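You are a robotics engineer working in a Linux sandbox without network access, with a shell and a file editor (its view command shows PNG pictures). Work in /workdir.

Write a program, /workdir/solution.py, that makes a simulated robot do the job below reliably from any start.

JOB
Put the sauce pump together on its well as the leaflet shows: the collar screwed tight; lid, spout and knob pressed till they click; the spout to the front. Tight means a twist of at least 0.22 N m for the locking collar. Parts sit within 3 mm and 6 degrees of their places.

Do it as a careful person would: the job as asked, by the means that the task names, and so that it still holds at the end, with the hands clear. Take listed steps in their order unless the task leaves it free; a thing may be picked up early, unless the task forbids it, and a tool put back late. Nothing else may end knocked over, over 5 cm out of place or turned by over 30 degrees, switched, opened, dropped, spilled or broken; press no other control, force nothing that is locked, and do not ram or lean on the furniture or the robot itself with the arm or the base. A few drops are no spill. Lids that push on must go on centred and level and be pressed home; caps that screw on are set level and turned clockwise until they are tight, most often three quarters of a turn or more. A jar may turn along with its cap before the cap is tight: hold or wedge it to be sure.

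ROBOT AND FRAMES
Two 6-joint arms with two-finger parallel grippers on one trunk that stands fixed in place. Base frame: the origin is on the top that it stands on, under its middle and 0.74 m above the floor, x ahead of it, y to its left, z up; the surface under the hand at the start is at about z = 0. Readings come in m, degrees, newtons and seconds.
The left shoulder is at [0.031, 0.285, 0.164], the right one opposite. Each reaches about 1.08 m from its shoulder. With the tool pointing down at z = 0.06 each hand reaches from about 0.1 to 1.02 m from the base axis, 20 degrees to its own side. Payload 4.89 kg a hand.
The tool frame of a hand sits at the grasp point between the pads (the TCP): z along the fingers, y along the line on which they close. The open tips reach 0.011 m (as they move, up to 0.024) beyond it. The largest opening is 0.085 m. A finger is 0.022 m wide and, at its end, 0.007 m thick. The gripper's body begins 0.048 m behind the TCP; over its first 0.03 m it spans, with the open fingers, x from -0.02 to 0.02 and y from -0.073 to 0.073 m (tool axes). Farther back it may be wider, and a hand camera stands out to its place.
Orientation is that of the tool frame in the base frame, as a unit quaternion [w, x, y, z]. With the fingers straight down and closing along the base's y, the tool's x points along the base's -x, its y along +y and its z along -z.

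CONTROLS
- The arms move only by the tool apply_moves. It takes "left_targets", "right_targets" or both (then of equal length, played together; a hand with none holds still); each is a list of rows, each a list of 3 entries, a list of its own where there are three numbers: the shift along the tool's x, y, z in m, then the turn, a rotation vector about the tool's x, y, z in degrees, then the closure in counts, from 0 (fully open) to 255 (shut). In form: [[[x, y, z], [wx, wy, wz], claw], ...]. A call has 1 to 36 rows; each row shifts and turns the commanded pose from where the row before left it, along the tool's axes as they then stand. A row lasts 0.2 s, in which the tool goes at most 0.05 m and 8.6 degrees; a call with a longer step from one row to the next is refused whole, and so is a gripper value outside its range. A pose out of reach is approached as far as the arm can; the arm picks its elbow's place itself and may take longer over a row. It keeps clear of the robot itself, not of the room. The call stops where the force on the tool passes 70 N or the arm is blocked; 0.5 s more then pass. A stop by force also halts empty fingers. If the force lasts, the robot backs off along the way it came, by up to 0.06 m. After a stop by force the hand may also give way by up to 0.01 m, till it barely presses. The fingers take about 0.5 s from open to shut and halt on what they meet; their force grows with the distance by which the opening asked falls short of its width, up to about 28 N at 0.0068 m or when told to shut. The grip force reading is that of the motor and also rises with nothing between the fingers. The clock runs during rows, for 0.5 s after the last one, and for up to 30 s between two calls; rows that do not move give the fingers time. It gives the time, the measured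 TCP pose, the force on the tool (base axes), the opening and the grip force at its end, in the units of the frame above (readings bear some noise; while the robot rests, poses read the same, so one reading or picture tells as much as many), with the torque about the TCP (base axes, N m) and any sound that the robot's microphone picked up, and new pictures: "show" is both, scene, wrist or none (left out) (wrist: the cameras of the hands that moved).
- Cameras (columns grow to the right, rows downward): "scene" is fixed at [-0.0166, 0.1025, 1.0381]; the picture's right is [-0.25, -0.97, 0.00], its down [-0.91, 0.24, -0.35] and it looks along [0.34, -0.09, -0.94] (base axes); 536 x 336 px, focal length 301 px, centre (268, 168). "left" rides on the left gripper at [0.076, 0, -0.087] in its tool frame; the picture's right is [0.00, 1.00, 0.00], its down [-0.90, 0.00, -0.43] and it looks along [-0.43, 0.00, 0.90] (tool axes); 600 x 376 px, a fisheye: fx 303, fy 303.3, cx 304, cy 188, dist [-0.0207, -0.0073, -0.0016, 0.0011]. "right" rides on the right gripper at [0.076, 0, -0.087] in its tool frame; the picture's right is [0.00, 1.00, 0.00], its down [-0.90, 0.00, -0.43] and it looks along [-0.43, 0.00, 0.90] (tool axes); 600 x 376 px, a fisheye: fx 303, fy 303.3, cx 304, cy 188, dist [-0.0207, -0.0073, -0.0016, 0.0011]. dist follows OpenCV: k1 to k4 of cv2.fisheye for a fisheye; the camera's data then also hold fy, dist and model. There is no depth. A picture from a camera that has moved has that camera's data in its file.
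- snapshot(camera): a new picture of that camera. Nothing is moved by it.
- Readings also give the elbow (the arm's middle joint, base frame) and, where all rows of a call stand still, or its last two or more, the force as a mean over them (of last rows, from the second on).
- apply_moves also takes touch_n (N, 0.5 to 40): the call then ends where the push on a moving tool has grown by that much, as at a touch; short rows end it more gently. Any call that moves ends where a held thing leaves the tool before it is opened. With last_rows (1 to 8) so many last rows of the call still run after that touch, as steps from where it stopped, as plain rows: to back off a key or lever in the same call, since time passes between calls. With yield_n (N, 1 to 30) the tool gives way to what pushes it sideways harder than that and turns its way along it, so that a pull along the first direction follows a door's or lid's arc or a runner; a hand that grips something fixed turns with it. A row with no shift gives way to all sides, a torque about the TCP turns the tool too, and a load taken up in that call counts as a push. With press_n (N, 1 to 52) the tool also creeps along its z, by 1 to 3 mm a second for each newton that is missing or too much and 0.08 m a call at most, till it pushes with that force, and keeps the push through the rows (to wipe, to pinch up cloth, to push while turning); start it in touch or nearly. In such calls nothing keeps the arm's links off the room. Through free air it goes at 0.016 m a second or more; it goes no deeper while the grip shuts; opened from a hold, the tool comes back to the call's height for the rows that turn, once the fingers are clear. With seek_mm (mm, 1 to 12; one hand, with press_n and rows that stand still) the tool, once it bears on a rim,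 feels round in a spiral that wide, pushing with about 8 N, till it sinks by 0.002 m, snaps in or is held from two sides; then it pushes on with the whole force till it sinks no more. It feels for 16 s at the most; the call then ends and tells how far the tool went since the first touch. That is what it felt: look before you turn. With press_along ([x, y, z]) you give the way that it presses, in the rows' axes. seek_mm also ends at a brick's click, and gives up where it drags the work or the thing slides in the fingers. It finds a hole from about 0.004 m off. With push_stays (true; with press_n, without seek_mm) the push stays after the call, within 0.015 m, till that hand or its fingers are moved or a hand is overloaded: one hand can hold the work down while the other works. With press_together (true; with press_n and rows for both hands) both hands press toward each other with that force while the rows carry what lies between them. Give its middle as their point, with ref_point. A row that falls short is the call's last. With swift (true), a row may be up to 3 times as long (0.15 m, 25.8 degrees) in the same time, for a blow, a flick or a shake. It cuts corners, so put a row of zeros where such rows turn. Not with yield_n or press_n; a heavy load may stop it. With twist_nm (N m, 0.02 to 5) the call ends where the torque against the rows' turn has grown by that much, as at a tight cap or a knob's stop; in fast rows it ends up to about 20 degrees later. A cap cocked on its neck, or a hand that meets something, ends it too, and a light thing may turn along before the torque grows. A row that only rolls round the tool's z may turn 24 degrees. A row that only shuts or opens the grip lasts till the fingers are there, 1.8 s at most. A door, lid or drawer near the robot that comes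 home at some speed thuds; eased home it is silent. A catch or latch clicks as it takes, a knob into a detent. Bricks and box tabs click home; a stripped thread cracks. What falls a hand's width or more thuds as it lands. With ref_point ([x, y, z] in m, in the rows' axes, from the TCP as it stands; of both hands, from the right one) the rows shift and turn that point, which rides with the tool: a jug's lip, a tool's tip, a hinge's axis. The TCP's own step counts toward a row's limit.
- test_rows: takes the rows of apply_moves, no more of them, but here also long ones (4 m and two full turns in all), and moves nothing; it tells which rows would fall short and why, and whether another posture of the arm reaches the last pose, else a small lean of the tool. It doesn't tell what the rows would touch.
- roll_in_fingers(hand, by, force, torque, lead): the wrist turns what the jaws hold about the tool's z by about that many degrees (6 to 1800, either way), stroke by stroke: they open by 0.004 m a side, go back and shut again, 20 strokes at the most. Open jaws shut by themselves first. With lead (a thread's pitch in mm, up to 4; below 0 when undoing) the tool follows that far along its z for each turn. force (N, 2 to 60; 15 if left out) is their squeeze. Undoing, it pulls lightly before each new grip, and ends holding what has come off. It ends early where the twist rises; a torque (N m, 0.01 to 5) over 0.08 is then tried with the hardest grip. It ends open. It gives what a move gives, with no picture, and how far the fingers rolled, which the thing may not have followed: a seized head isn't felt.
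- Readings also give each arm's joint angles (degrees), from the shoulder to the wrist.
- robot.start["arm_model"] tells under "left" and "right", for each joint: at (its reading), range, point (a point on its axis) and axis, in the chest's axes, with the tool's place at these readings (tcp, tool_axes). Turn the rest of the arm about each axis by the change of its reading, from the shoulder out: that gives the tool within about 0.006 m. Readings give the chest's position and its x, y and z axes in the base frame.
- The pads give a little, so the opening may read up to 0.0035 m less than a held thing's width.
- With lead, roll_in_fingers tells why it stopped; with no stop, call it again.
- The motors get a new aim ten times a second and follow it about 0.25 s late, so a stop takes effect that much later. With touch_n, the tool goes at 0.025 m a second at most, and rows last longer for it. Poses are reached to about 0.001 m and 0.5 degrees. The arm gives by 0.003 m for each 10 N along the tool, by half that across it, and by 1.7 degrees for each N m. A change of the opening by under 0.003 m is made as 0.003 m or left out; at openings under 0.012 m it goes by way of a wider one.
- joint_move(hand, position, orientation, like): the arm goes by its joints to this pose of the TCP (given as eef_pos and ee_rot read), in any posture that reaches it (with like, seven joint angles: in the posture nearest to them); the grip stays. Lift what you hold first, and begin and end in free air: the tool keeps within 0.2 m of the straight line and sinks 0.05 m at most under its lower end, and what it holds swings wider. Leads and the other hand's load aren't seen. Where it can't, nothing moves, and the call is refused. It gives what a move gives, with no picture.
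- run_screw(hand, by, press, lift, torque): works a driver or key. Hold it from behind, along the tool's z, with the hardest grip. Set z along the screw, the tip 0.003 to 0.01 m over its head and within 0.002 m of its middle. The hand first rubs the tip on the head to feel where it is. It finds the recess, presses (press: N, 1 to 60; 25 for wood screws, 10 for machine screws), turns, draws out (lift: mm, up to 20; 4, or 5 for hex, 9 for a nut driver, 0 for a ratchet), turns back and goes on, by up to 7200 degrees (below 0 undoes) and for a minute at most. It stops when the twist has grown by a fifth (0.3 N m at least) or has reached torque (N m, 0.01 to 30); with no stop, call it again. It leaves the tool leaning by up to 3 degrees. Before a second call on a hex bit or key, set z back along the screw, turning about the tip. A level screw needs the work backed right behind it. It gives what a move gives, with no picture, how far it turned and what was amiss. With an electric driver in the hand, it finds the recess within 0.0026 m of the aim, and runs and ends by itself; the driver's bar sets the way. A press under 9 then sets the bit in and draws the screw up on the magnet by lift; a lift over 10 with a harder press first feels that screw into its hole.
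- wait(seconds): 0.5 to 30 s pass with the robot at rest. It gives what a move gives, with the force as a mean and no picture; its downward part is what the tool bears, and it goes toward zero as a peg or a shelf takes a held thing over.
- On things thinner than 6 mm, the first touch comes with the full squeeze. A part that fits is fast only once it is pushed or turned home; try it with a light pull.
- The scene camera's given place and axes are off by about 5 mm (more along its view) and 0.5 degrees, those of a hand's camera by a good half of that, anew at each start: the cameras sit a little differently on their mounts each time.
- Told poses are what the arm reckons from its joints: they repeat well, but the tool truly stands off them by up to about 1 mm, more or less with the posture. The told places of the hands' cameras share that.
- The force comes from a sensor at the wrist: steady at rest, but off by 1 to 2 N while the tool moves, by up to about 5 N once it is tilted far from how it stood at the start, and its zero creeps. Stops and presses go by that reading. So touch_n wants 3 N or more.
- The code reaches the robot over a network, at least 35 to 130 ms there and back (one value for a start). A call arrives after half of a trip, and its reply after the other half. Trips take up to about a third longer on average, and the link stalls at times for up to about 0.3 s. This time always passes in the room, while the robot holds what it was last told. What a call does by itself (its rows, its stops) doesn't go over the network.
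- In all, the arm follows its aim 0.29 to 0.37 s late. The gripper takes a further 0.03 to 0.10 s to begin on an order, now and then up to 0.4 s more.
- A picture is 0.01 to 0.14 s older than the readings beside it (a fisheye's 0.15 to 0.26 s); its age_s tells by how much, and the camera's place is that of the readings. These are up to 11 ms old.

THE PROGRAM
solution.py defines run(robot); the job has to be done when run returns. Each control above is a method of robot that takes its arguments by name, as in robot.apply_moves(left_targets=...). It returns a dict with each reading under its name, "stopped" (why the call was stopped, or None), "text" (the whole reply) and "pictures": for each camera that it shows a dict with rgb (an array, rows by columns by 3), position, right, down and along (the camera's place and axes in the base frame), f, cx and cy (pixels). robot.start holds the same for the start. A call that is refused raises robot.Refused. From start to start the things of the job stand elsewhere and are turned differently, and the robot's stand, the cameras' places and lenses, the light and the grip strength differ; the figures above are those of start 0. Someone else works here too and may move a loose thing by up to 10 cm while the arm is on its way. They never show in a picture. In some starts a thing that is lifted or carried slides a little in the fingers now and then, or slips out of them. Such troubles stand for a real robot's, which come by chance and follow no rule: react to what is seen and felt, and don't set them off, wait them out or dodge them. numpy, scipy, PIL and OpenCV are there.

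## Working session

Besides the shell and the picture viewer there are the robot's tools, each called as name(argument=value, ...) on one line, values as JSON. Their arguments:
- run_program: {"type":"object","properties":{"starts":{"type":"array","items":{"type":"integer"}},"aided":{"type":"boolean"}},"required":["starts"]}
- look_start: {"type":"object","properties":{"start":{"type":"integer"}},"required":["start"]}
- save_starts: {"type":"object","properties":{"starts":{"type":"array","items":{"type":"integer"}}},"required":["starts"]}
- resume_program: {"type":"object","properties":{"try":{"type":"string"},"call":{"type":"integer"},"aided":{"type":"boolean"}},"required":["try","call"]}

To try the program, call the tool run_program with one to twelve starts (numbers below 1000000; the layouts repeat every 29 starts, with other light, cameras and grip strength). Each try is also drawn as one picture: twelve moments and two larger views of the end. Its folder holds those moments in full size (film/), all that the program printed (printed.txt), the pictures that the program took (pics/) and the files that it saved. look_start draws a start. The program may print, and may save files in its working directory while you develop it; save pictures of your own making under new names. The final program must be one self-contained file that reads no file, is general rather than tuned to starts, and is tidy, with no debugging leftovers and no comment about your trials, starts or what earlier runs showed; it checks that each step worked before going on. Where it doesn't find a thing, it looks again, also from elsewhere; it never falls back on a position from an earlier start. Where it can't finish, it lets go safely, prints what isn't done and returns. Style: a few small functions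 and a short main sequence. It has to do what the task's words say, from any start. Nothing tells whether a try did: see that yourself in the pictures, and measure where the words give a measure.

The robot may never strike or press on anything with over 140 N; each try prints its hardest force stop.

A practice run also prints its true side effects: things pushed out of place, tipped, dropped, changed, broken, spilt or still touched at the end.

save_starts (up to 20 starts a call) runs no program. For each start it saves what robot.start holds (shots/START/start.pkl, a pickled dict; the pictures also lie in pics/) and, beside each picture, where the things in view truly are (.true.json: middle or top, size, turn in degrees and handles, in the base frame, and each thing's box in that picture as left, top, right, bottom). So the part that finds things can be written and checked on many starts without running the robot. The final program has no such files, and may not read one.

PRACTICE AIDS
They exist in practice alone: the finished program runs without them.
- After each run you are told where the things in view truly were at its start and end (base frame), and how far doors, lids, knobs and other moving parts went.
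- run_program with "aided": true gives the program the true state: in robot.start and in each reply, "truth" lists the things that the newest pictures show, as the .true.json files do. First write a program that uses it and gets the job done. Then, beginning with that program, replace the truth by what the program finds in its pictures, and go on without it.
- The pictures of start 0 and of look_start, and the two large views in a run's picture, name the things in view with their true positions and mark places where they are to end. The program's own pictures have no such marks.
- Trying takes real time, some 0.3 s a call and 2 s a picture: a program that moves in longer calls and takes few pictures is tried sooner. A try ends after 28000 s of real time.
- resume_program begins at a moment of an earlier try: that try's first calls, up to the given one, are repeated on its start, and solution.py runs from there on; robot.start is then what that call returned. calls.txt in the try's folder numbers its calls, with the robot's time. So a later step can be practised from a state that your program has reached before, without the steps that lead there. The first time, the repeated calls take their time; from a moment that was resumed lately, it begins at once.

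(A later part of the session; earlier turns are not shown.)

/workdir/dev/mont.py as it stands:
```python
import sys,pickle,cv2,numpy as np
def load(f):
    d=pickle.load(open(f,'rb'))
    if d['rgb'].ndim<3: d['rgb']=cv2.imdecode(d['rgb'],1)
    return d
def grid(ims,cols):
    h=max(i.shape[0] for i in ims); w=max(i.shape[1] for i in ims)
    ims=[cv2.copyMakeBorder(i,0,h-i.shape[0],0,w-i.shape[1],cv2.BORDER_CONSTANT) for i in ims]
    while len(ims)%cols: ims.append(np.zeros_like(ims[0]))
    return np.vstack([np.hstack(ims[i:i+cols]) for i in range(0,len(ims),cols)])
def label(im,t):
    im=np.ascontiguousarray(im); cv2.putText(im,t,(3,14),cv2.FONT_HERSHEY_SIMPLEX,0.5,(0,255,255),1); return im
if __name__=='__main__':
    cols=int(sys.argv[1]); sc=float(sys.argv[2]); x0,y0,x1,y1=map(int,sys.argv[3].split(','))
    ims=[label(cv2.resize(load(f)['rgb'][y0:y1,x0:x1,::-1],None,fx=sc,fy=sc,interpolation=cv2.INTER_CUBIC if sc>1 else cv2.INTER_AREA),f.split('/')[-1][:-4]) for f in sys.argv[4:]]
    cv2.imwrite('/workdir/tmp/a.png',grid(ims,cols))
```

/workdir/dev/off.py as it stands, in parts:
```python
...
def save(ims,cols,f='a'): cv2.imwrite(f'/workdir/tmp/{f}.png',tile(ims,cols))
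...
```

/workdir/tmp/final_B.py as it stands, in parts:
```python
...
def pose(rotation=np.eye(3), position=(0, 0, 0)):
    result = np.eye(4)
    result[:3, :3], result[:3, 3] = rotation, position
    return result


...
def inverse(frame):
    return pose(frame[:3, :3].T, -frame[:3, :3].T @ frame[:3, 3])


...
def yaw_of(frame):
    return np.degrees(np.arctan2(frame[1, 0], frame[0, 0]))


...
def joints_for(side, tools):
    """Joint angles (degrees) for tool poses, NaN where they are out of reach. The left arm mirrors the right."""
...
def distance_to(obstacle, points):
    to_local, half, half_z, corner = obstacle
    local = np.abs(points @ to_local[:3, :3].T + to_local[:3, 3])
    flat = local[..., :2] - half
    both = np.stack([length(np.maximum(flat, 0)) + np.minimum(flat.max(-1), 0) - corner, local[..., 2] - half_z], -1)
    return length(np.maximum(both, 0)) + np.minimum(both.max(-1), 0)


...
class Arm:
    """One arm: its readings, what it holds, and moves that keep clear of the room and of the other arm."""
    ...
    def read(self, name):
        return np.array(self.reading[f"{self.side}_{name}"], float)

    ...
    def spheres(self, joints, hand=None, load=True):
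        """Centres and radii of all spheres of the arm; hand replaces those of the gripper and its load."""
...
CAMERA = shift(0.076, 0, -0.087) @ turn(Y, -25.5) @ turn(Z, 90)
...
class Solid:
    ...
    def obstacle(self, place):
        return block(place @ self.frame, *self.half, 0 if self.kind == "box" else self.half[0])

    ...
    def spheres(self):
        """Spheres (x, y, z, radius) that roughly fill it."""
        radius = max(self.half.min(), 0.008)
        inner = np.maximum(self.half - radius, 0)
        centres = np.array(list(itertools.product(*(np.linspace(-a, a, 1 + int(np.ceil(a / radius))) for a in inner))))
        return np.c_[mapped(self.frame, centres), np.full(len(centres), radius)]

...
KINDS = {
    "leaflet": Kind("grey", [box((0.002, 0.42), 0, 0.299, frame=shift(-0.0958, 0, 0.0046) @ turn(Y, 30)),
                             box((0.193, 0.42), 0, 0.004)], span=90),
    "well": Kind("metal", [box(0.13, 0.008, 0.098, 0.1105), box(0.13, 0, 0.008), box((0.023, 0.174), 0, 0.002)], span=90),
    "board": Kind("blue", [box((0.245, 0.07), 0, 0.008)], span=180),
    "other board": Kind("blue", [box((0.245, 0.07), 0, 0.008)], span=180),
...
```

run_program(starts=[1016,1017,1018,1019,1020,1021,1022,1023])

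```text
start 1016: the program ran to its end; ended at 1041 s after 430 calls; force stops 0; side effects: none; picture: runs/054_start1016/film.png
truly, at the start (base frame, m): pump barrel middle [0.328, 0.409, 0.048], turned -9.0 degrees; valve ball middle [0.177, 0.08, 0.008], turned -1.0 degrees; pump spring middle [0.284, 0.433, 0.011], turned -84.0 degrees; pump plunger middle [0.221, 0.486, 0.061], turned -88.0 degrees; portion ring middle [0.378, -0.244, 0.008], turned 135.0 degrees; well lid middle [0.429, -0.124, 0.017], turned -81.0 degrees; locking collar middle [0.134, 0.179, 0.013], turned -29.0 degrees; spout head middle [0.066, -0.214, 0.01], turned -83.0 degrees; pump knob middle [0.139, -0.173, 0.013], turned -131.0 degrees; leaflet middle [0.56, 0.219, 0.133], turned -94.0 degrees; drying board middle [0.253, -0.11, 0.011], turned -90.0 degrees
truly, at the end (base frame, m): pump plunger middle [0.308, 0.15, 0.151], turned -170.0 degrees; portion ring middle [0.308, 0.15, 0.147], turned 180.0 degrees; well lid middle [0.308, 0.15, 0.109], turned -90.0 degrees; locking collar middle [0.308, 0.15, 0.127], turned -54.0 degrees; spout head middle [0.265, 0.15, 0.209], turned -90.0 degrees; pump knob middle [0.308, 0.15, 0.235], turned -117.0 degrees; leaflet middle [0.56, 0.219, 0.133], turned -94.0 degrees; drying board middle [0.224, 0.396, 0.012], turned -88.0 degrees; drying board middle [0.253, -0.11, 0.011], turned -90.0 degrees
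Trying again: the spring does not go in.
The pump is put together.

start 1017: the program ran to its end; ended at 1130 s after 458 calls; force stops 0; side effects: none; picture: runs/054_start1017/film.png
truly, at the start (base frame, m): pump barrel middle [0.346, 0.234, 0.048], turned -63.0 degrees; pump spring middle [0.145, 0.043, 0.025], turned -172.0 degrees; pump plunger middle [0.251, 0.311, 0.061], turned -119.0 degrees; portion ring middle [0.401, -0.083, 0.008], turned 84.0 degrees; well lid middle [0.404, -0.212, 0.017], turned -93.0 degrees; locking collar middle [0.423, -0.358, 0.013], turned -21.0 degrees; spout head middle [0.078, -0.203, 0.01], turned -106.0 degrees; pump knob middle [0.259, -0.111, 0.013], turned -177.0 degrees; leaflet middle [0.6, 0.065, 0.133], turned -89.0 degrees; drying board middle [0.253, -0.26, 0.011], turned -90.0 degrees
truly, at the end (base frame, m): pump plunger middle [0.308, 0.0, 0.151], turned -77.0 degrees; portion ring middle [0.308, 0.0, 0.147], turned 97.0 degrees; well lid middle [0.308, 0.0, 0.109], turned -90.0 degrees; locking collar middle [0.308, 0.0, 0.127], turned -16.0 degrees; spout head middle [0.265, 0.0, 0.209], turned -90.0 degrees; pump knob middle [0.307, 0.0, 0.235], turned 169.0 degrees; leaflet middle [0.6, 0.065, 0.133], turned -89.0 degrees; drying board middle [0.207, 0.232, 0.012], turned -119.0 degrees; drying board middle [0.253, -0.26, 0.011], turned -90.0 degrees
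Trying again: neither hand can take the ball.
Trying again: neither hand can take the ball.
The pump is put together.

start 1018: the program ran to its end; ended at 987 s after 411 calls; force stops 0; side effects: none; picture: runs/054_start1018/film.png
truly, at the start (base frame, m): pump barrel middle [0.143, 0.597, 0.048], turned 98.0 degrees; valve ball middle [0.259, 0.665, 0.008], turned -178.0 degrees; pump spring middle [0.337, 0.368, 0.025], turned -159.0 degrees; pump plunger middle [0.231, 0.502, 0.061], turned -110.0 degrees; portion ring middle [0.176, -0.032, 0.008], turned -15.0 degrees; well lid middle [0.397, 0.048, 0.017], turned -90.0 degrees; locking collar middle [0.381, -0.084, 0.013], turned -146.0 degrees; spout head middle [0.105, -0.155, 0.01], turned 104.0 degrees; pump knob middle [0.416, 0.15, 0.013], turned -171.0 degrees; drying board middle [0.253, -0.01, 0.011], turned -90.0 degrees; leaflet middle [0.605, 0.29, 0.133], turned -90.0 degrees
truly, at the end (base frame, m): pump plunger middle [0.308, 0.25, 0.151], turned -77.0 degrees; portion ring middle [0.309, 0.25, 0.147], turned -14.0 degrees; well lid middle [0.308, 0.25, 0.109], turned -90.0 degrees; locking collar middle [0.308, 0.25, 0.127], turned -123.0 degrees; spout head middle [0.266, 0.25, 0.209], turned -90.0 degrees; pump knob middle [0.308, 0.25, 0.235], turned 175.0 degrees; leaflet middle [0.608, 0.288, 0.133], turned -89.0 degrees; drying board middle [0.2, 0.417, 0.012], turned -110.0 degrees; drying board middle [0.253, -0.01, 0.011], turned -90.0 degrees
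The pump is put together.

start 1019: the program ran to its end; ended at 1013 s after 421 calls; force stops 0; side effects: none; picture: runs/054_start1019/film.png
truly, at the start (base frame, m): pump barrel middle [0.345, 0.282, 0.048], turned 33.0 degrees; valve ball middle [0.318, -0.043, 0.016], turned 9.0 degrees; pump spring middle [0.107, -0.027, 0.025], turned -179.0 degrees; pump plunger middle [0.245, 0.299, 0.061], turned -84.0 degrees; portion ring middle [0.341, -0.384, 0.008], turned 102.0 degrees; well lid middle [0.439, -0.271, 0.017], turned -91.0 degrees; locking collar middle [0.422, 0.0, 0.013], turned -65.0 degrees; spout head middle [0.142, -0.167, 0.01], turned 54.0 degrees; pump knob middle [0.354, -0.464, 0.013], turned -158.0 degrees; leaflet middle [0.621, -0.097, 0.133], turned -91.0 degrees
truly, at the end (base frame, m): pump plunger middle [0.308, -0.05, 0.151], turned 149.0 degrees; portion ring middle [0.308, -0.05, 0.147], turned 117.0 degrees; well lid middle [0.308, -0.05, 0.109], turned -90.0 degrees; locking collar middle [0.308, -0.05, 0.127], turned -93.0 degrees; spout head middle [0.265, -0.05, 0.21], turned -90.0 degrees; pump knob middle [0.308, -0.051, 0.235], turned 155.0 degrees; drying board middle [0.254, 0.209, 0.012], turned -84.0 degrees; drying board middle [0.253, -0.31, 0.011], turned -90.0 degrees; leaflet middle [0.621, -0.097, 0.133], turned -91.0 degrees
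The pump is put together.

start 1020: the program ran to its end; ended at 982 s after 409 calls; force stops 0; side effects: none; picture: runs/054_start1020/film.png
truly, at the start (base frame, m): pump barrel middle [0.364, 0.011, 0.048], turned -156.0 degrees; valve ball middle [0.386, 0.102, 0.008], turned -84.0 degrees; pump spring middle [0.143, 0.269, 0.025], turned -164.0 degrees; pump plunger middle [0.318, 0.413, 0.061], turned -115.0 degrees; portion ring middle [0.292, -0.091, 0.008], turned 74.0 degrees; well lid middle [0.356, -0.29, 0.017], turned 160.0 degrees; locking collar middle [0.335, 0.164, 0.013], turned -3.0 degrees; spout head middle [0.083, -0.205, 0.01], turned 138.0 degrees; pump knob middle [0.091, 0.015, 0.013], turned 21.0 degrees; leaflet middle [0.542, 0.072, 0.133], turned -96.0 degrees; drying board middle [0.281, 0.332, 0.012], turned -115.0 degrees
truly, at the end (base frame, m): pump plunger middle [0.258, 0.05, 0.151], turned -110.0 degrees; portion ring middle [0.258, 0.05, 0.147], turned 90.0 degrees; well lid middle [0.258, 0.05, 0.109], turned 180.0 degrees; locking collar middle [0.258, 0.05, 0.127], turned -31.0 degrees; spout head middle [0.215, 0.049, 0.209], turned -88.0 degrees; pump knob middle [0.258, 0.05, 0.235], turned -24.0 degrees; leaflet middle [0.542, 0.072, 0.133], turned -96.0 degrees; drying board middle [0.281, 0.332, 0.012], turned -115.0 degrees; drying board middle [0.203, -0.21, 0.011], turned -90.0 degrees
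The pump is put together.

start 1021: the program ran to its end; ended at 974 s after 406 calls; force stops 0; side effects: none; picture: runs/054_start1021/film.png
truly, at the start (base frame, m): pump barrel middle [0.368, 0.301, 0.048], turned 94.0 degrees; valve ball middle [0.364, 0.07, 0.008], turned -23.0 degrees; pump spring middle [0.419, 0.447, 0.025], turned 118.0 degrees; pump plunger middle [0.244, 0.489, 0.061], turned -111.0 degrees; portion ring middle [0.088, -0.045, 0.008], turned -54.0 degrees; well lid middle [0.435, -0.109, 0.017], turned -14.0 degrees; locking collar middle [0.18, 0.198, 0.013], turned 135.0 degrees; spout head middle [0.25, -0.241, 0.01], turned 10.0 degrees; pump knob middle [0.116, 0.075, 0.021], turned -166.0 degrees; leaflet middle [0.554, 0.228, 0.133], turned -89.0 degrees; drying board middle [0.178, -0.016, 0.011], turned -73.0 degrees; drying board middle [0.212, 0.405, 0.012], turned -111.0 degrees
truly, at the end (base frame, m): pump plunger middle [0.309, 0.15, 0.151], turned -45.0 degrees; portion ring middle [0.308, 0.15, 0.147], turned -68.0 degrees; well lid middle [0.308, 0.15, 0.109], turned 0.0 degrees; locking collar middle [0.308, 0.15, 0.127], turned 110.0 degrees; spout head middle [0.266, 0.15, 0.209], turned -90.0 degrees; pump knob middle [0.308, 0.149, 0.235], turned -152.0 degrees; leaflet middle [0.554, 0.228, 0.133], turned -89.0 degrees; drying board middle [0.178, -0.016, 0.011], turned -73.0 degrees; drying board middle [0.212, 0.405, 0.012], turned -111.0 degrees
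The pump is put together.

start 1022: the program ran to its end; ended at 1106 s after 438 calls; force stops 0; side effects: none; picture: runs/054_start1022/film.png
truly, at the start (base frame, m): pump barrel middle [0.374, 0.389, 0.048], turned 148.0 degrees; valve ball middle [0.316, 0.228, 0.016], turned -111.0 degrees; pump spring middle [0.194, 0.247, 0.025], turned 159.0 degrees; pump plunger middle [0.274, 0.583, 0.061], turned -91.0 degrees; portion ring middle [0.132, -0.216, 0.008], turned 40.0 degrees; well lid middle [0.375, -0.08, 0.017], turned -137.0 degrees; locking collar middle [0.395, 0.119, 0.013], turned -94.0 degrees; spout head middle [0.115, 0.037, 0.01], turned 160.0 degrees; pump knob middle [0.308, 0.095, 0.013], turned 26.0 degrees; leaflet middle [0.602, 0.146, 0.133], turned -90.0 degrees; drying board middle [0.198, -0.001, 0.011], turned -102.0 degrees; drying board middle [0.272, 0.493, 0.012], turned -91.0 degrees
truly, at the end (base frame, m): pump plunger middle [0.308, 0.25, 0.151], turned -41.0 degrees; portion ring middle [0.308, 0.25, 0.147], turned 100.0 degrees; well lid middle [0.308, 0.25, 0.109], turned -180.0 degrees; locking collar middle [0.308, 0.25, 0.127], turned -92.0 degrees; spout head middle [0.265, 0.25, 0.209], turned -90.0 degrees; pump knob middle [0.308, 0.25, 0.235], turned 72.0 degrees; leaflet middle [0.602, 0.146, 0.133], turned -90.0 degrees; drying board middle [0.198, -0.001, 0.011], turned -102.0 degrees; drying board middle [0.272, 0.493, 0.012], turned -91.0 degrees
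The pump is put together.

start 1023: the program ran to its end; ended at 902 s after 400 calls; force stops 0; side effects: none; picture: runs/054_start1023/film.png
truly, at the start (base frame, m): pump barrel middle [0.388, 0.324, 0.048], turned -14.0 degrees; valve ball middle [0.429, 0.252, 0.008], turned -37.0 degrees; pump spring middle [0.429, 0.169, 0.025], turned -112.0 degrees; pump plunger middle [0.235, 0.458, 0.061], turned -105.0 degrees; portion ring middle [0.18, 0.018, 0.008], turned -14.0 degrees; well lid middle [0.379, -0.015, 0.017], turned -89.0 degrees; locking collar middle [0.341, -0.229, 0.013], turned 169.0 degrees; spout head middle [0.205, 0.117, 0.01], turned 72.0 degrees; pump knob middle [0.112, -0.186, 0.013], turned 64.0 degrees; leaflet middle [0.599, 0.231, 0.133], turned -86.0 degrees; drying board middle [0.253, -0.11, 0.011], turned -90.0 degrees; drying board middle [0.212, 0.371, 0.012], turned -105.0 degrees
truly, at the end (base frame, m): pump plunger middle [0.308, 0.149, 0.151], turned -106.0 degrees; portion ring middle [0.308, 0.15, 0.147], turned -14.0 degrees; well lid middle [0.308, 0.15, 0.109], turned -90.0 degrees; locking collar middle [0.308, 0.15, 0.127], turned -174.0 degrees; spout head middle [0.266, 0.149, 0.209], turned -90.0 degrees; pump knob middle [0.308, 0.149, 0.235], turned 124.0 degrees; leaflet middle [0.599, 0.231, 0.133], turned -86.0 degrees; drying board middle [0.212, 0.371, 0.012], turned -105.0 degrees; drying board middle [0.253, -0.11, 0.011], turned -90.0 degrees
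The pump is put together.
```

```bash
cd /workdir && for d in runs/*; do s=${d##*start}; [ $((s % 29)) -eq 3 ] && echo $d $(ls $d | grep -c pkl); done; cat > dev/t76.py <<'EOF'
exec(open('/workdir/dev/off.py').read())
run='/workdir/runs/054_start1018'
f=[f for f in sorted(glob.glob('/workdir/runs/*/state_survey.pkl')) if int(f.split('start')[1].split('/')[0])%29==3][-1]
L=pickle.load(open(f,'rb'))['places']['leaflet']; print(f,L[:3,3],yaw_of(L))
ob=[x.obstacle(L) for x in KINDS['leaflet'].shape]
for j in sorted(glob.glob(run+'/pics/*_[lr]*.json')):
    d=json.load(open(j)); side=j.split('_')[-1][:-5]
    T=pose(np.column_stack([d[k] for k in ('right','down','along')]),d['position'])@inverse(CAMERA)
    q=joints_for(side,T); a=Arm(None,side,{side+'_opening':.085},{}); c,r=a.spheres(q)
    g=np.min([distance_to(o,c[0])-r for o in ob],0)
    if g.min()<0.02: print(j.split('/')[-1],round(g.min()*1000),g.argmin(),c[0,g.argmin()].round(3))
for d in [d for d in sorted(glob.glob('/workdir/runs/03*')+glob.glob('/workdir/runs/04*')) if int(d.split('start')[1])%29==3]:
    last=None
    for f in sorted(glob.glob(d+'/v*.pkl')):
        for o in pickle.load(open(f,'rb')).get('truth') or []:
            if o['name']=='leaflet' and o['centre']!=last: last=o['centre']; print(f[14:],last)
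EOF
python3 dev/t76.py
```

```text
runs/006_start3 0
runs/007_start3 11
runs/032_start3 18
runs/037_start61 96
runs/054_start1018 0
/workdir/runs/037_start61/state_survey.pkl [ 0.6056  0.2899 -0.0008] 0.1249252551901982
032_start3/v001_survey.pkl [0.605, 0.29, 0.133]
037_start61/v001_survey.pkl [0.605, 0.29, 0.133]
037_start61/v075_on_spout.pkl [0.609, 0.288, 0.133]
```

View /workdir/runs/054_start1018/film.png

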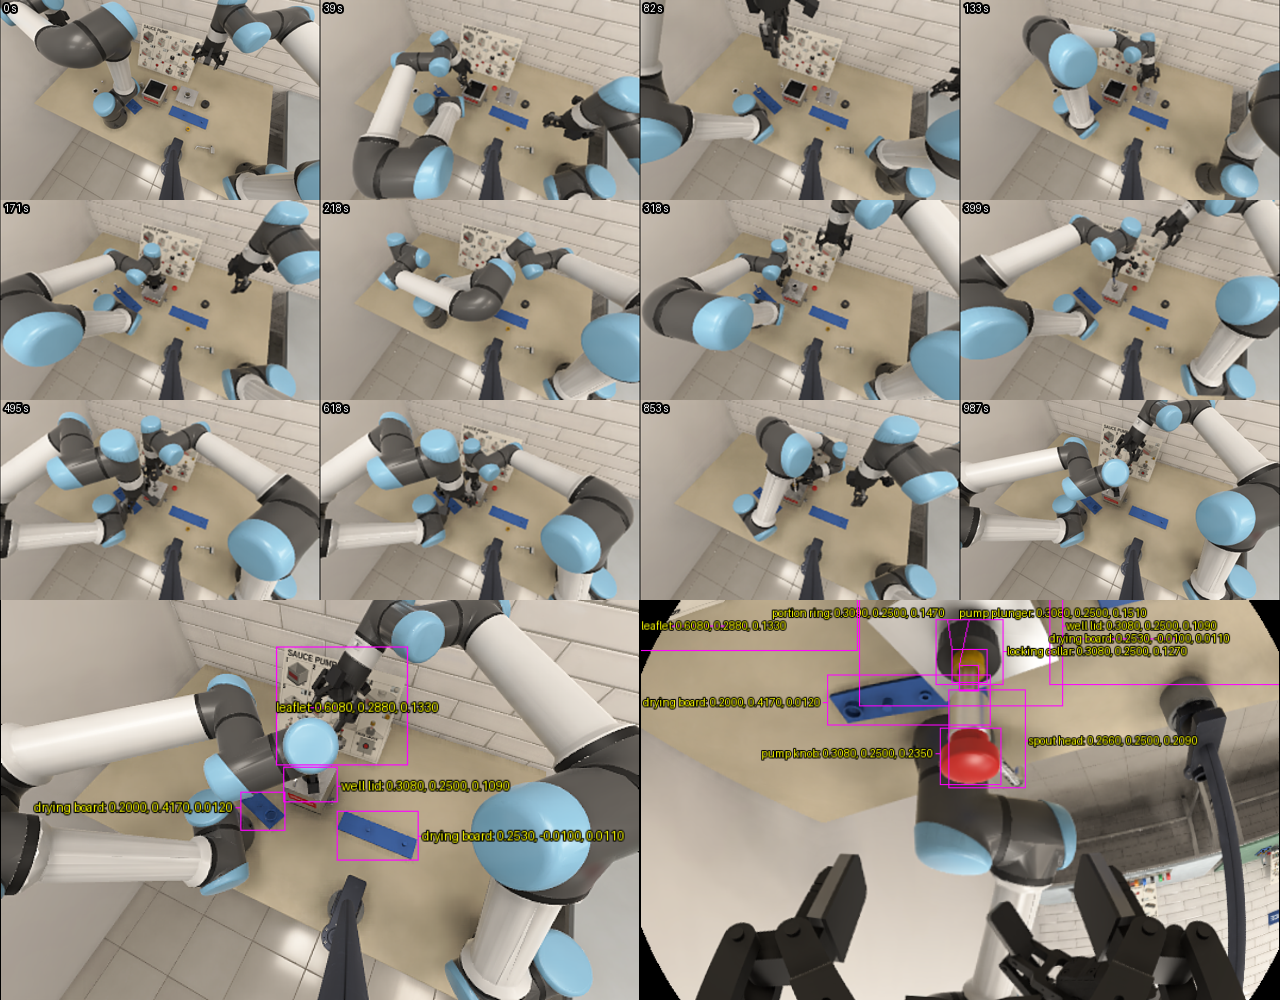

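```bash
cd /workdir && md5sum solution.py tmp/final_B.py && wc -l solution.py && ls
```

```text
bc531be8956bc9d1fc4e1dd5fd590a25  solution.py
bc531be8956bc9d1fc4e1dd5fd590a25  tmp/final_B.py
1732 solution.py
dev
pics
runs
shots
solution.py
src
start0
tmp
```

run_program(starts=[1024,1025,1026,1027,1028,1029,1030,1031])

```text
start 1024: the program ran to its end; ended at 1276 s after 508 calls; force stops 0; side effects: none; picture: runs/055_start1024/film.png
truly, at the start (base frame, m): pump barrel middle [0.243, 0.264, 0.048], turned 148.0 degrees; valve ball middle [0.286, 0.556, 0.008], turned -114.0 degrees; pump spring middle [0.288, 0.405, 0.011], turned -178.0 degrees; pump plunger middle [0.221, 0.523, 0.061], turned -91.0 degrees; portion ring middle [0.371, -0.17, 0.008], turned -153.0 degrees; well lid middle [0.404, -0.06, 0.017], turned -4.0 degrees; locking collar middle [0.436, 0.165, 0.013], turned -133.0 degrees; spout head middle [0.152, 0.16, 0.01], turned 83.0 degrees; pump knob middle [0.209, -0.286, 0.013], turned 169.0 degrees; leaflet middle [0.606, 0.178, 0.133], turned -92.0 degrees; drying board middle [0.253, -0.11, 0.011], turned -90.0 degrees
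truly, at the end (base frame, m): pump plunger middle [0.308, 0.15, 0.151], turned -145.0 degrees; portion ring middle [0.308, 0.15, 0.147], turned -120.0 degrees; well lid middle [0.308, 0.15, 0.109], turned 0.0 degrees; locking collar middle [0.308, 0.15, 0.127], turned -145.0 degrees; spout head middle [0.265, 0.151, 0.21], turned -91.0 degrees; pump knob middle [0.308, 0.15, 0.235], turned -177.0 degrees; leaflet middle [0.606, 0.178, 0.133], turned -92.0 degrees; drying board middle [0.253, -0.11, 0.011], turned -90.0 degrees
Trying again: the spring does not go in.
Trying again: the spring is not in the barrel.
The pump is put together.

start 1025: the program ran to its end; ended at 1002 s after 407 calls; force stops 0; side effects: none; picture: runs/055_start1025/film.png
truly, at the start (base frame, m): pump barrel middle [0.314, 0.237, 0.048], turned -143.0 degrees; valve ball middle [0.416, 0.178, 0.008], turned -11.0 degrees; pump spring middle [0.115, 0.198, 0.025], turned -92.0 degrees; pump plunger middle [0.236, 0.481, 0.061], turned -97.0 degrees; portion ring middle [0.303, -0.05, 0.008], turned 158.0 degrees; well lid middle [0.384, -0.164, 0.017], turned -167.0 degrees; locking collar middle [0.114, 0.086, 0.013], turned 18.0 degrees; pump knob middle [0.154, -0.007, 0.013], turned 99.0 degrees; leaflet middle [0.526, 0.197, 0.133], turned -101.0 degrees; drying board middle [0.225, 0.391, 0.012], turned -97.0 degrees
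truly, at the end (base frame, m): pump plunger middle [0.258, 0.1, 0.151], turned -143.0 degrees; portion ring middle [0.258, 0.1, 0.147], turned 171.0 degrees; well lid middle [0.258, 0.1, 0.109], turned -90.0 degrees; locking collar middle [0.258, 0.1, 0.127], turned 23.0 degrees; spout head middle [0.215, 0.1, 0.209], turned -90.0 degrees; pump knob middle [0.258, 0.1, 0.235], turned 98.0 degrees; leaflet middle [0.526, 0.197, 0.133], turned -101.0 degrees; drying board middle [0.225, 0.391, 0.012], turned -97.0 degrees; drying board middle [0.203, -0.16, 0.011], turned -90.0 degrees
The pump is put together.

start 1026: the program ran to its end; ended at 995 s after 408 calls; force stops 0; side effects: none; picture: runs/055_start1026/film.png
truly, at the start (base frame, m): pump barrel middle [0.412, 0.315, 0.048], turned 60.0 degrees; valve ball middle [0.339, 0.342, 0.008], turned -39.0 degrees; pump spring middle [0.039, 0.24, 0.025], turned 132.0 degrees; pump plunger middle [0.2, 0.37, 0.061], turned -86.0 degrees; portion ring middle [0.159, 0.036, 0.008], turned -63.0 degrees; well lid middle [0.341, -0.359, 0.017], turned -28.0 degrees; locking collar middle [0.369, -0.047, 0.013], turned -138.0 degrees; spout head middle [0.057, -0.219, 0.01], turned 132.0 degrees; pump knob middle [0.084, -0.037, 0.013], turned -107.0 degrees; leaflet middle [0.535, 0.058, 0.133], turned -89.0 degrees; drying board middle [0.206, 0.28, 0.012], turned -86.0 degrees
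truly, at the end (base frame, m): pump plunger middle [0.258, 0.05, 0.151], turned 10.0 degrees; portion ring middle [0.258, 0.05, 0.147], turned -47.0 degrees; well lid middle [0.258, 0.05, 0.109], turned 0.0 degrees; locking collar middle [0.258, 0.05, 0.127], turned -150.0 degrees; spout head middle [0.216, 0.05, 0.209], turned -91.0 degrees; pump knob middle [0.258, 0.05, 0.235], turned -168.0 degrees; leaflet middle [0.535, 0.058, 0.133], turned -89.0 degrees; drying board middle [0.206, 0.28, 0.012], turned -86.0 degrees; drying board middle [0.203, -0.21, 0.011], turned -90.0 degrees
The pump is put together.

start 1027: the program ran to its end; ended at 942 s after 402 calls; force stops 0; side effects: none; picture: runs/055_start1027/film.png
truly, at the start (base frame, m): pump barrel middle [0.449, 0.263, 0.048], turned -93.0 degrees; valve ball middle [0.317, -0.16, 0.008], turned -58.0 degrees; pump spring middle [0.144, 0.254, 0.025], turned 134.0 degrees; pump plunger middle [0.278, 0.29, 0.061], turned -90.0 degrees; portion ring middle [0.376, -0.401, 0.008], turned 31.0 degrees; well lid middle [0.372, -0.269, 0.017], turned -91.0 degrees; locking collar middle [0.108, 0.031, 0.013], turned 165.0 degrees; spout head middle [0.383, -0.544, 0.01], turned -65.0 degrees; pump knob middle [0.432, -0.022, 0.013], turned 103.0 degrees; leaflet middle [0.612, -0.076, 0.133], turned -94.0 degrees; drying board middle [0.278, 0.2, 0.012], turned -90.0 degrees
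truly, at the end (base frame, m): pump plunger middle [0.308, -0.05, 0.151], turned 44.0 degrees; portion ring middle [0.308, -0.05, 0.147], turned 47.0 degrees; well lid middle [0.308, -0.05, 0.109], turned -90.0 degrees; locking collar middle [0.308, -0.05, 0.127], turned 172.0 degrees; spout head middle [0.265, -0.05, 0.209], turned -90.0 degrees; pump knob middle [0.308, -0.05, 0.235], turned 89.0 degrees; leaflet middle [0.612, -0.076, 0.133], turned -94.0 degrees; drying board middle [0.253, -0.31, 0.011], turned -90.0 degrees; drying board middle [0.278, 0.2, 0.012], turned -90.0 degrees
The pump is put together.

start 1028: the program ran to its end; ended at 927 s after 403 calls; force stops 0; side effects: none; picture: runs/055_start1028/film.png
truly, at the start (base frame, m): pump barrel middle [0.111, 0.003, 0.048], turned 27.0 degrees; valve ball middle [0.397, -0.075, 0.008], turned 0.0 degrees; pump spring middle [0.329, 0.096, 0.025], turned 70.0 degrees; pump plunger middle [0.24, 0.317, 0.061], turned -91.0 degrees; portion ring middle [0.468, -0.35, 0.008], turned 17.0 degrees; well lid middle [0.394, -0.225, 0.017], turned 149.0 degrees; locking collar middle [0.198, -0.084, 0.013], turned 102.0 degrees; spout head middle [0.283, -0.454, 0.01], turned 28.0 degrees; pump knob middle [0.358, -0.357, 0.013], turned -18.0 degrees; leaflet middle [0.604, -0.026, 0.133], turned -92.0 degrees; drying board middle [0.253, -0.31, 0.011], turned -90.0 degrees
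truly, at the end (base frame, m): pump plunger middle [0.307, -0.05, 0.151], turned -73.0 degrees; portion ring middle [0.308, -0.05, 0.147], turned 18.0 degrees; well lid middle [0.308, -0.05, 0.109], turned -180.0 degrees; locking collar middle [0.308, -0.05, 0.127], turned 108.0 degrees; spout head middle [0.264, -0.051, 0.209], turned -89.0 degrees; pump knob middle [0.307, -0.05, 0.235], turned 58.0 degrees; leaflet middle [0.604, -0.026, 0.133], turned -92.0 degrees; drying board middle [0.238, 0.227, 0.012], turned -91.0 degrees; drying board middle [0.253, -0.31, 0.011], turned -90.0 degrees
The pump is put together.

start 1029: the program ran to its end; ended at 955 s after 401 calls; force stops 0; side effects: none; picture: runs/055_start1029/film.png
truly, at the start (base frame, m): pump barrel middle [0.084, 0.206, 0.048], turned 106.0 degrees; valve ball middle [0.162, 0.088, 0.008], turned -4.0 degrees; pump spring middle [0.432, 0.194, 0.025], turned -151.0 degrees; pump plunger middle [0.356, 0.358, 0.061], turned -97.0 degrees; portion ring middle [0.45, -0.008, 0.008], turned -2.0 degrees; well lid middle [0.392, -0.184, 0.017], turned 75.0 degrees; locking collar middle [0.254, -0.072, 0.018], turned 140.0 degrees; spout head middle [0.385, -0.376, 0.01], turned 131.0 degrees; pump knob middle [0.07, -0.085, 0.013], turned -25.0 degrees; drying board middle [0.344, 0.269, 0.012], turned -97.0 degrees; leaflet middle [0.602, -0.03, 0.133], turned -86.0 degrees
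truly, at the end (base frame, m): pump plunger middle [0.308, 0.049, 0.151], turned -6.0 degrees; portion ring middle [0.308, 0.05, 0.147], turned -2.0 degrees; well lid middle [0.308, 0.05, 0.109], turned 89.0 degrees; locking collar middle [0.308, 0.05, 0.127], turned 126.0 degrees; spout head middle [0.265, 0.049, 0.209], turned -89.0 degrees; pump knob middle [0.308, 0.049, 0.235], turned -24.0 degrees; leaflet middle [0.602, -0.03, 0.133], turned -86.0 degrees; drying board middle [0.344, 0.269, 0.012], turned -97.0 degrees; drying board middle [0.253, -0.21, 0.011], turned -90.0 degrees
The pump is put together.

start 1030: the program ran to its end; ended at 1030 s after 435 calls; force stops 0; side effects: none; picture: runs/055_start1030/film.png
truly, at the start (base frame, m): pump barrel middle [0.428, 0.119, 0.048], turned -32.0 degrees; valve ball middle [0.357, 0.381, 0.008], turned 12.0 degrees; pump spring middle [0.391, 0.185, 0.025], turned 71.0 degrees; pump plunger middle [0.221, 0.419, 0.061], turned -101.0 degrees; portion ring middle [0.082, -0.202, 0.012], turned 122.0 degrees; well lid middle [0.343, -0.116, 0.017], turned 92.0 degrees; locking collar middle [0.306, -0.309, 0.013], turned 152.0 degrees; spout head middle [0.443, -0.359, 0.01], turned -162.0 degrees; pump knob middle [0.442, 0.008, 0.013], turned -123.0 degrees; leaflet middle [0.624, 0.058, 0.133], turned -90.0 degrees
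truly, at the end (base frame, m): pump plunger middle [0.308, 0.05, 0.151], turned 106.0 degrees; portion ring middle [0.308, 0.05, 0.147], turned 94.0 degrees; well lid middle [0.308, 0.05, 0.109], turned 90.0 degrees; locking collar middle [0.308, 0.05, 0.127], turned 156.0 degrees; spout head middle [0.265, 0.05, 0.21], turned -90.0 degrees; pump knob middle [0.308, 0.049, 0.235], turned -140.0 degrees; leaflet middle [0.624, 0.058, 0.133], turned -90.0 degrees; drying board middle [0.14, -0.102, 0.011], turned -97.0 degrees; drying board middle [0.204, 0.331, 0.012], turned -101.0 degrees
Trying again: the right arm did not get through: stopped in row 22 (right hand): the held thing left the tool; the commanded pose is now the measured one.
The pump is put together.

start 1031: the program ran to its end; ended at 1032 s after 416 calls; force stops 0; side effects: none; picture: runs/055_start1031/film.png
truly, at the start (base frame, m): pump barrel middle [0.006, -0.084, 0.048], turned 180.0 degrees; valve ball middle [0.286, 0.102, 0.008], turned 169.0 degrees; pump spring middle [0.28, -0.065, 0.025], turned 94.0 degrees; pump plunger middle [0.188, 0.134, 0.061], turned -92.0 degrees; portion ring middle [0.062, -0.24, 0.008], turned -93.0 degrees; well lid middle [0.34, -0.415, 0.017], turned 171.0 degrees; locking collar middle [0.118, -0.239, 0.013], turned 93.0 degrees; spout head middle [0.323, -0.602, 0.01], turned -172.0 degrees; pump knob middle [0.139, -0.685, 0.013], turned 37.0 degrees; leaflet middle [0.548, -0.252, 0.133], turned -90.0 degrees; drying board middle [0.203, -0.46, 0.011], turned -90.0 degrees; drying board middle [0.185, 0.044, 0.012], turned -92.0 degrees
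truly, at the end (base frame, m): pump plunger middle [0.258, -0.2, 0.151], turned 108.0 degrees; portion ring middle [0.258, -0.2, 0.147], turned -78.0 degrees; well lid middle [0.258, -0.2, 0.109], turned -180.0 degrees; locking collar middle [0.258, -0.2, 0.127], turned 97.0 degrees; spout head middle [0.215, -0.2, 0.21], turned -89.0 degrees; pump knob middle [0.258, -0.199, 0.235], turned 8.0 degrees; leaflet middle [0.548, -0.252, 0.133], turned -90.0 degrees; drying board middle [0.185, 0.044, 0.012], turned -92.0 degrees; drying board middle [0.203, -0.46, 0.011], turned -90.0 degrees
The pump is put together.
```

```bash
cd /workdir && cat runs/055_start1030/printed.txt | head -20; grep -n -i "left the tool\|thud" runs/055_start1030/calls.txt | cut -c1-400; ls runs/055_start1030; ls runs/055_start1030/pics | wc -l; head -5 runs/055_start1030/calls.txt | cut -c1-300
```

```text
Trying again: the right arm did not get through: stopped in row 22 (right hand): the held thing left the tool; the commanded pose is now the measured one.
The pump is put together.
calls.txt
film
film.png
pics
printed.txt
solution.py
166
1 7.2 s apply_moves
2 7.3 s snapshot
3 9.7 s apply_moves
4 9.8 s snapshot
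5 15.8 s apply_moves
```

View /workdir/runs/055_start1030/film.png

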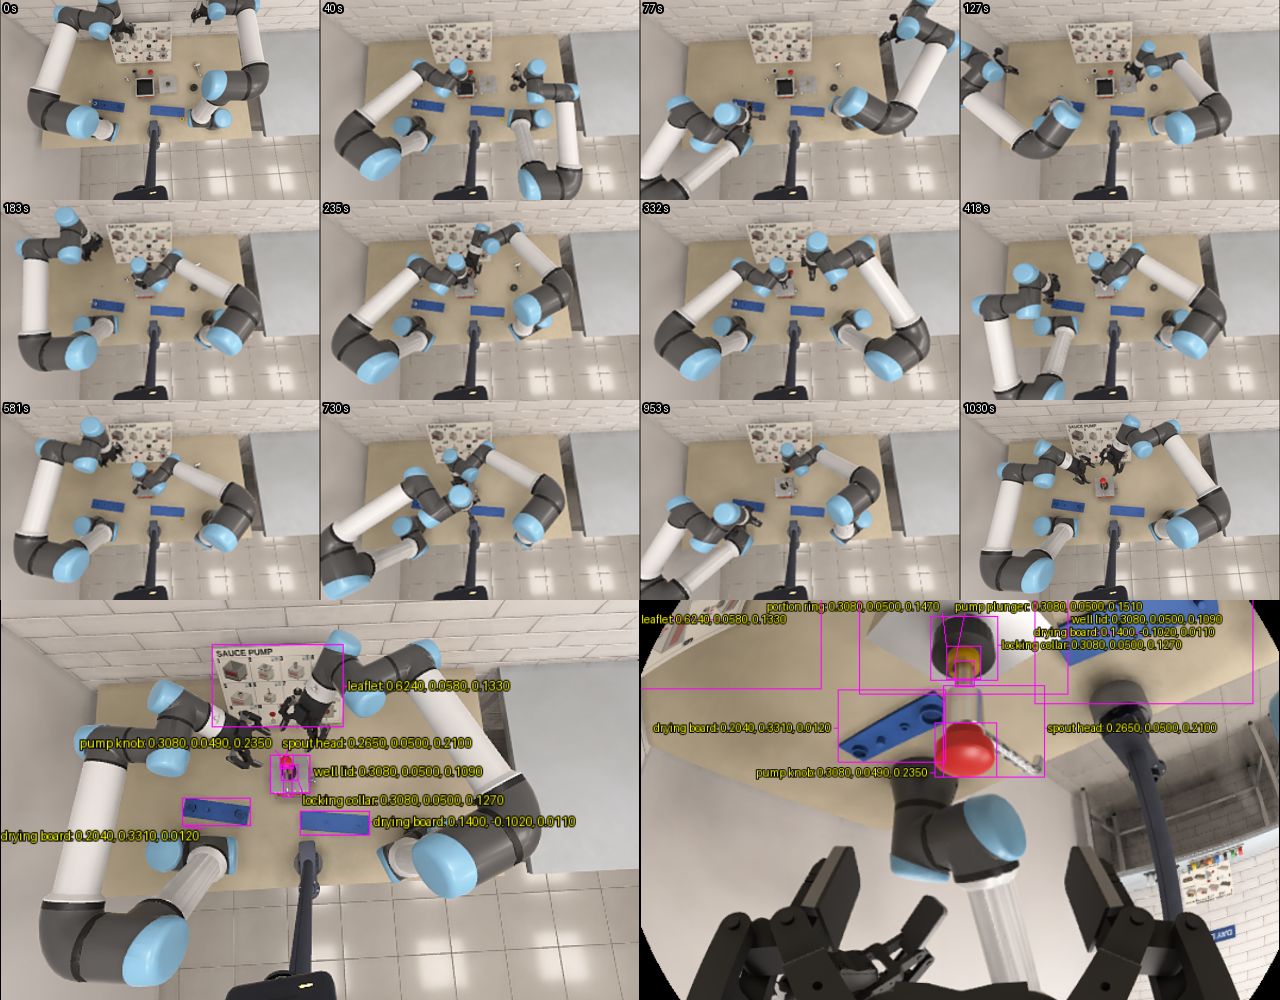

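```bash
cd /workdir && ls runs/055_start1030/pics | grep png | tr '\n' ' '; echo; python3 - <<'E'
import json,glob
fs=sorted(glob.glob('runs/055_start1030/pics/*.json'))
print(open(fs[5]).read()[:600])
E
```

```text
000_left.png 000_right.png 000_scene.png 003_left.png 005_left.png 008_right.png 010_right.png 013_left.png 015_left.png 018_left.png 021_left.png 025_right.png 028_right.png 031_right.png 034_right.png 037_right.png 039_left.png 042_right.png 045_left.png 048_right.png 051_right.png 053_right.png 062_right.png 066_left.png 085_right.png 087_left.png 090_left.png 092_left.png 094_left.png 104_left.png 108_right.png 118_left.png 120_right.png 123_left.png 125_left.png 127_left.png 143_left.png 145_left.png 148_left.png 150_left.png 164_left.png 167_left.png 170_right.png 178_right.png 181_left.png 191_left.png 193_right.png 212_right.png 214_right.png 217_left.png 225_left.png 227_right.png 236_left.png 238_right.png 296_right.png 299_right.png 316_right.png 319_right.png 321_right.png 329_right.png 331_left.png 341_right.png 343_right.png 361_right.png 363_right.png 365_right.png 393_left.png 395_right.png 398_right.png 400_right.png 407_right.png 409_left.png 427_left.png 430_right.png 432_right.png 434_right.png 436_right.png 445_right.png 447_left.png 463_right.png 465_right.png 483_right.png 485_left.png 
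{"position": [0.2835, -0.3391, 0.3848], "right": [-0.4509, -0.8926, -0.0008], "down": [-0.8509, 0.4295, 0.3025], "along": [-0.2696, 0.137, -0.9532], "f": 303.0, "cx": 304.0, "cy": 188.0, "fy": 303.3, "dist": [-0.0207, -0.0073, -0.0016, 0.0011], "model": "fisheye", "age_s": 0.225}
```

```bash
cd /workdir && python3 - <<'E'
import glob,os
from PIL import Image, ImageDraw
fs=sorted(glob.glob('runs/055_start1030/pics/*.png'))
fs=[f for f in fs if 'right' in f and int(os.path.basename(f)[:3])>=48]
W,H=266,167
cols=6
rows=(len(fs)+cols-1)//cols
im=Image.new('RGB',(W*cols,H*rows))
for i,f in enumerate(fs):
    t=Image.open(f).convert('RGB').resize((W,H))
    ImageDraw.Draw(t).text((3,3),os.path.basename(f),fill=(255,0,0))
    im.paste(t,((i%cols)*W,(i//cols)*H))
im.save('tmp/sheet1030.png')
print(im.size)
E
```

```text
(1596, 1169)
```

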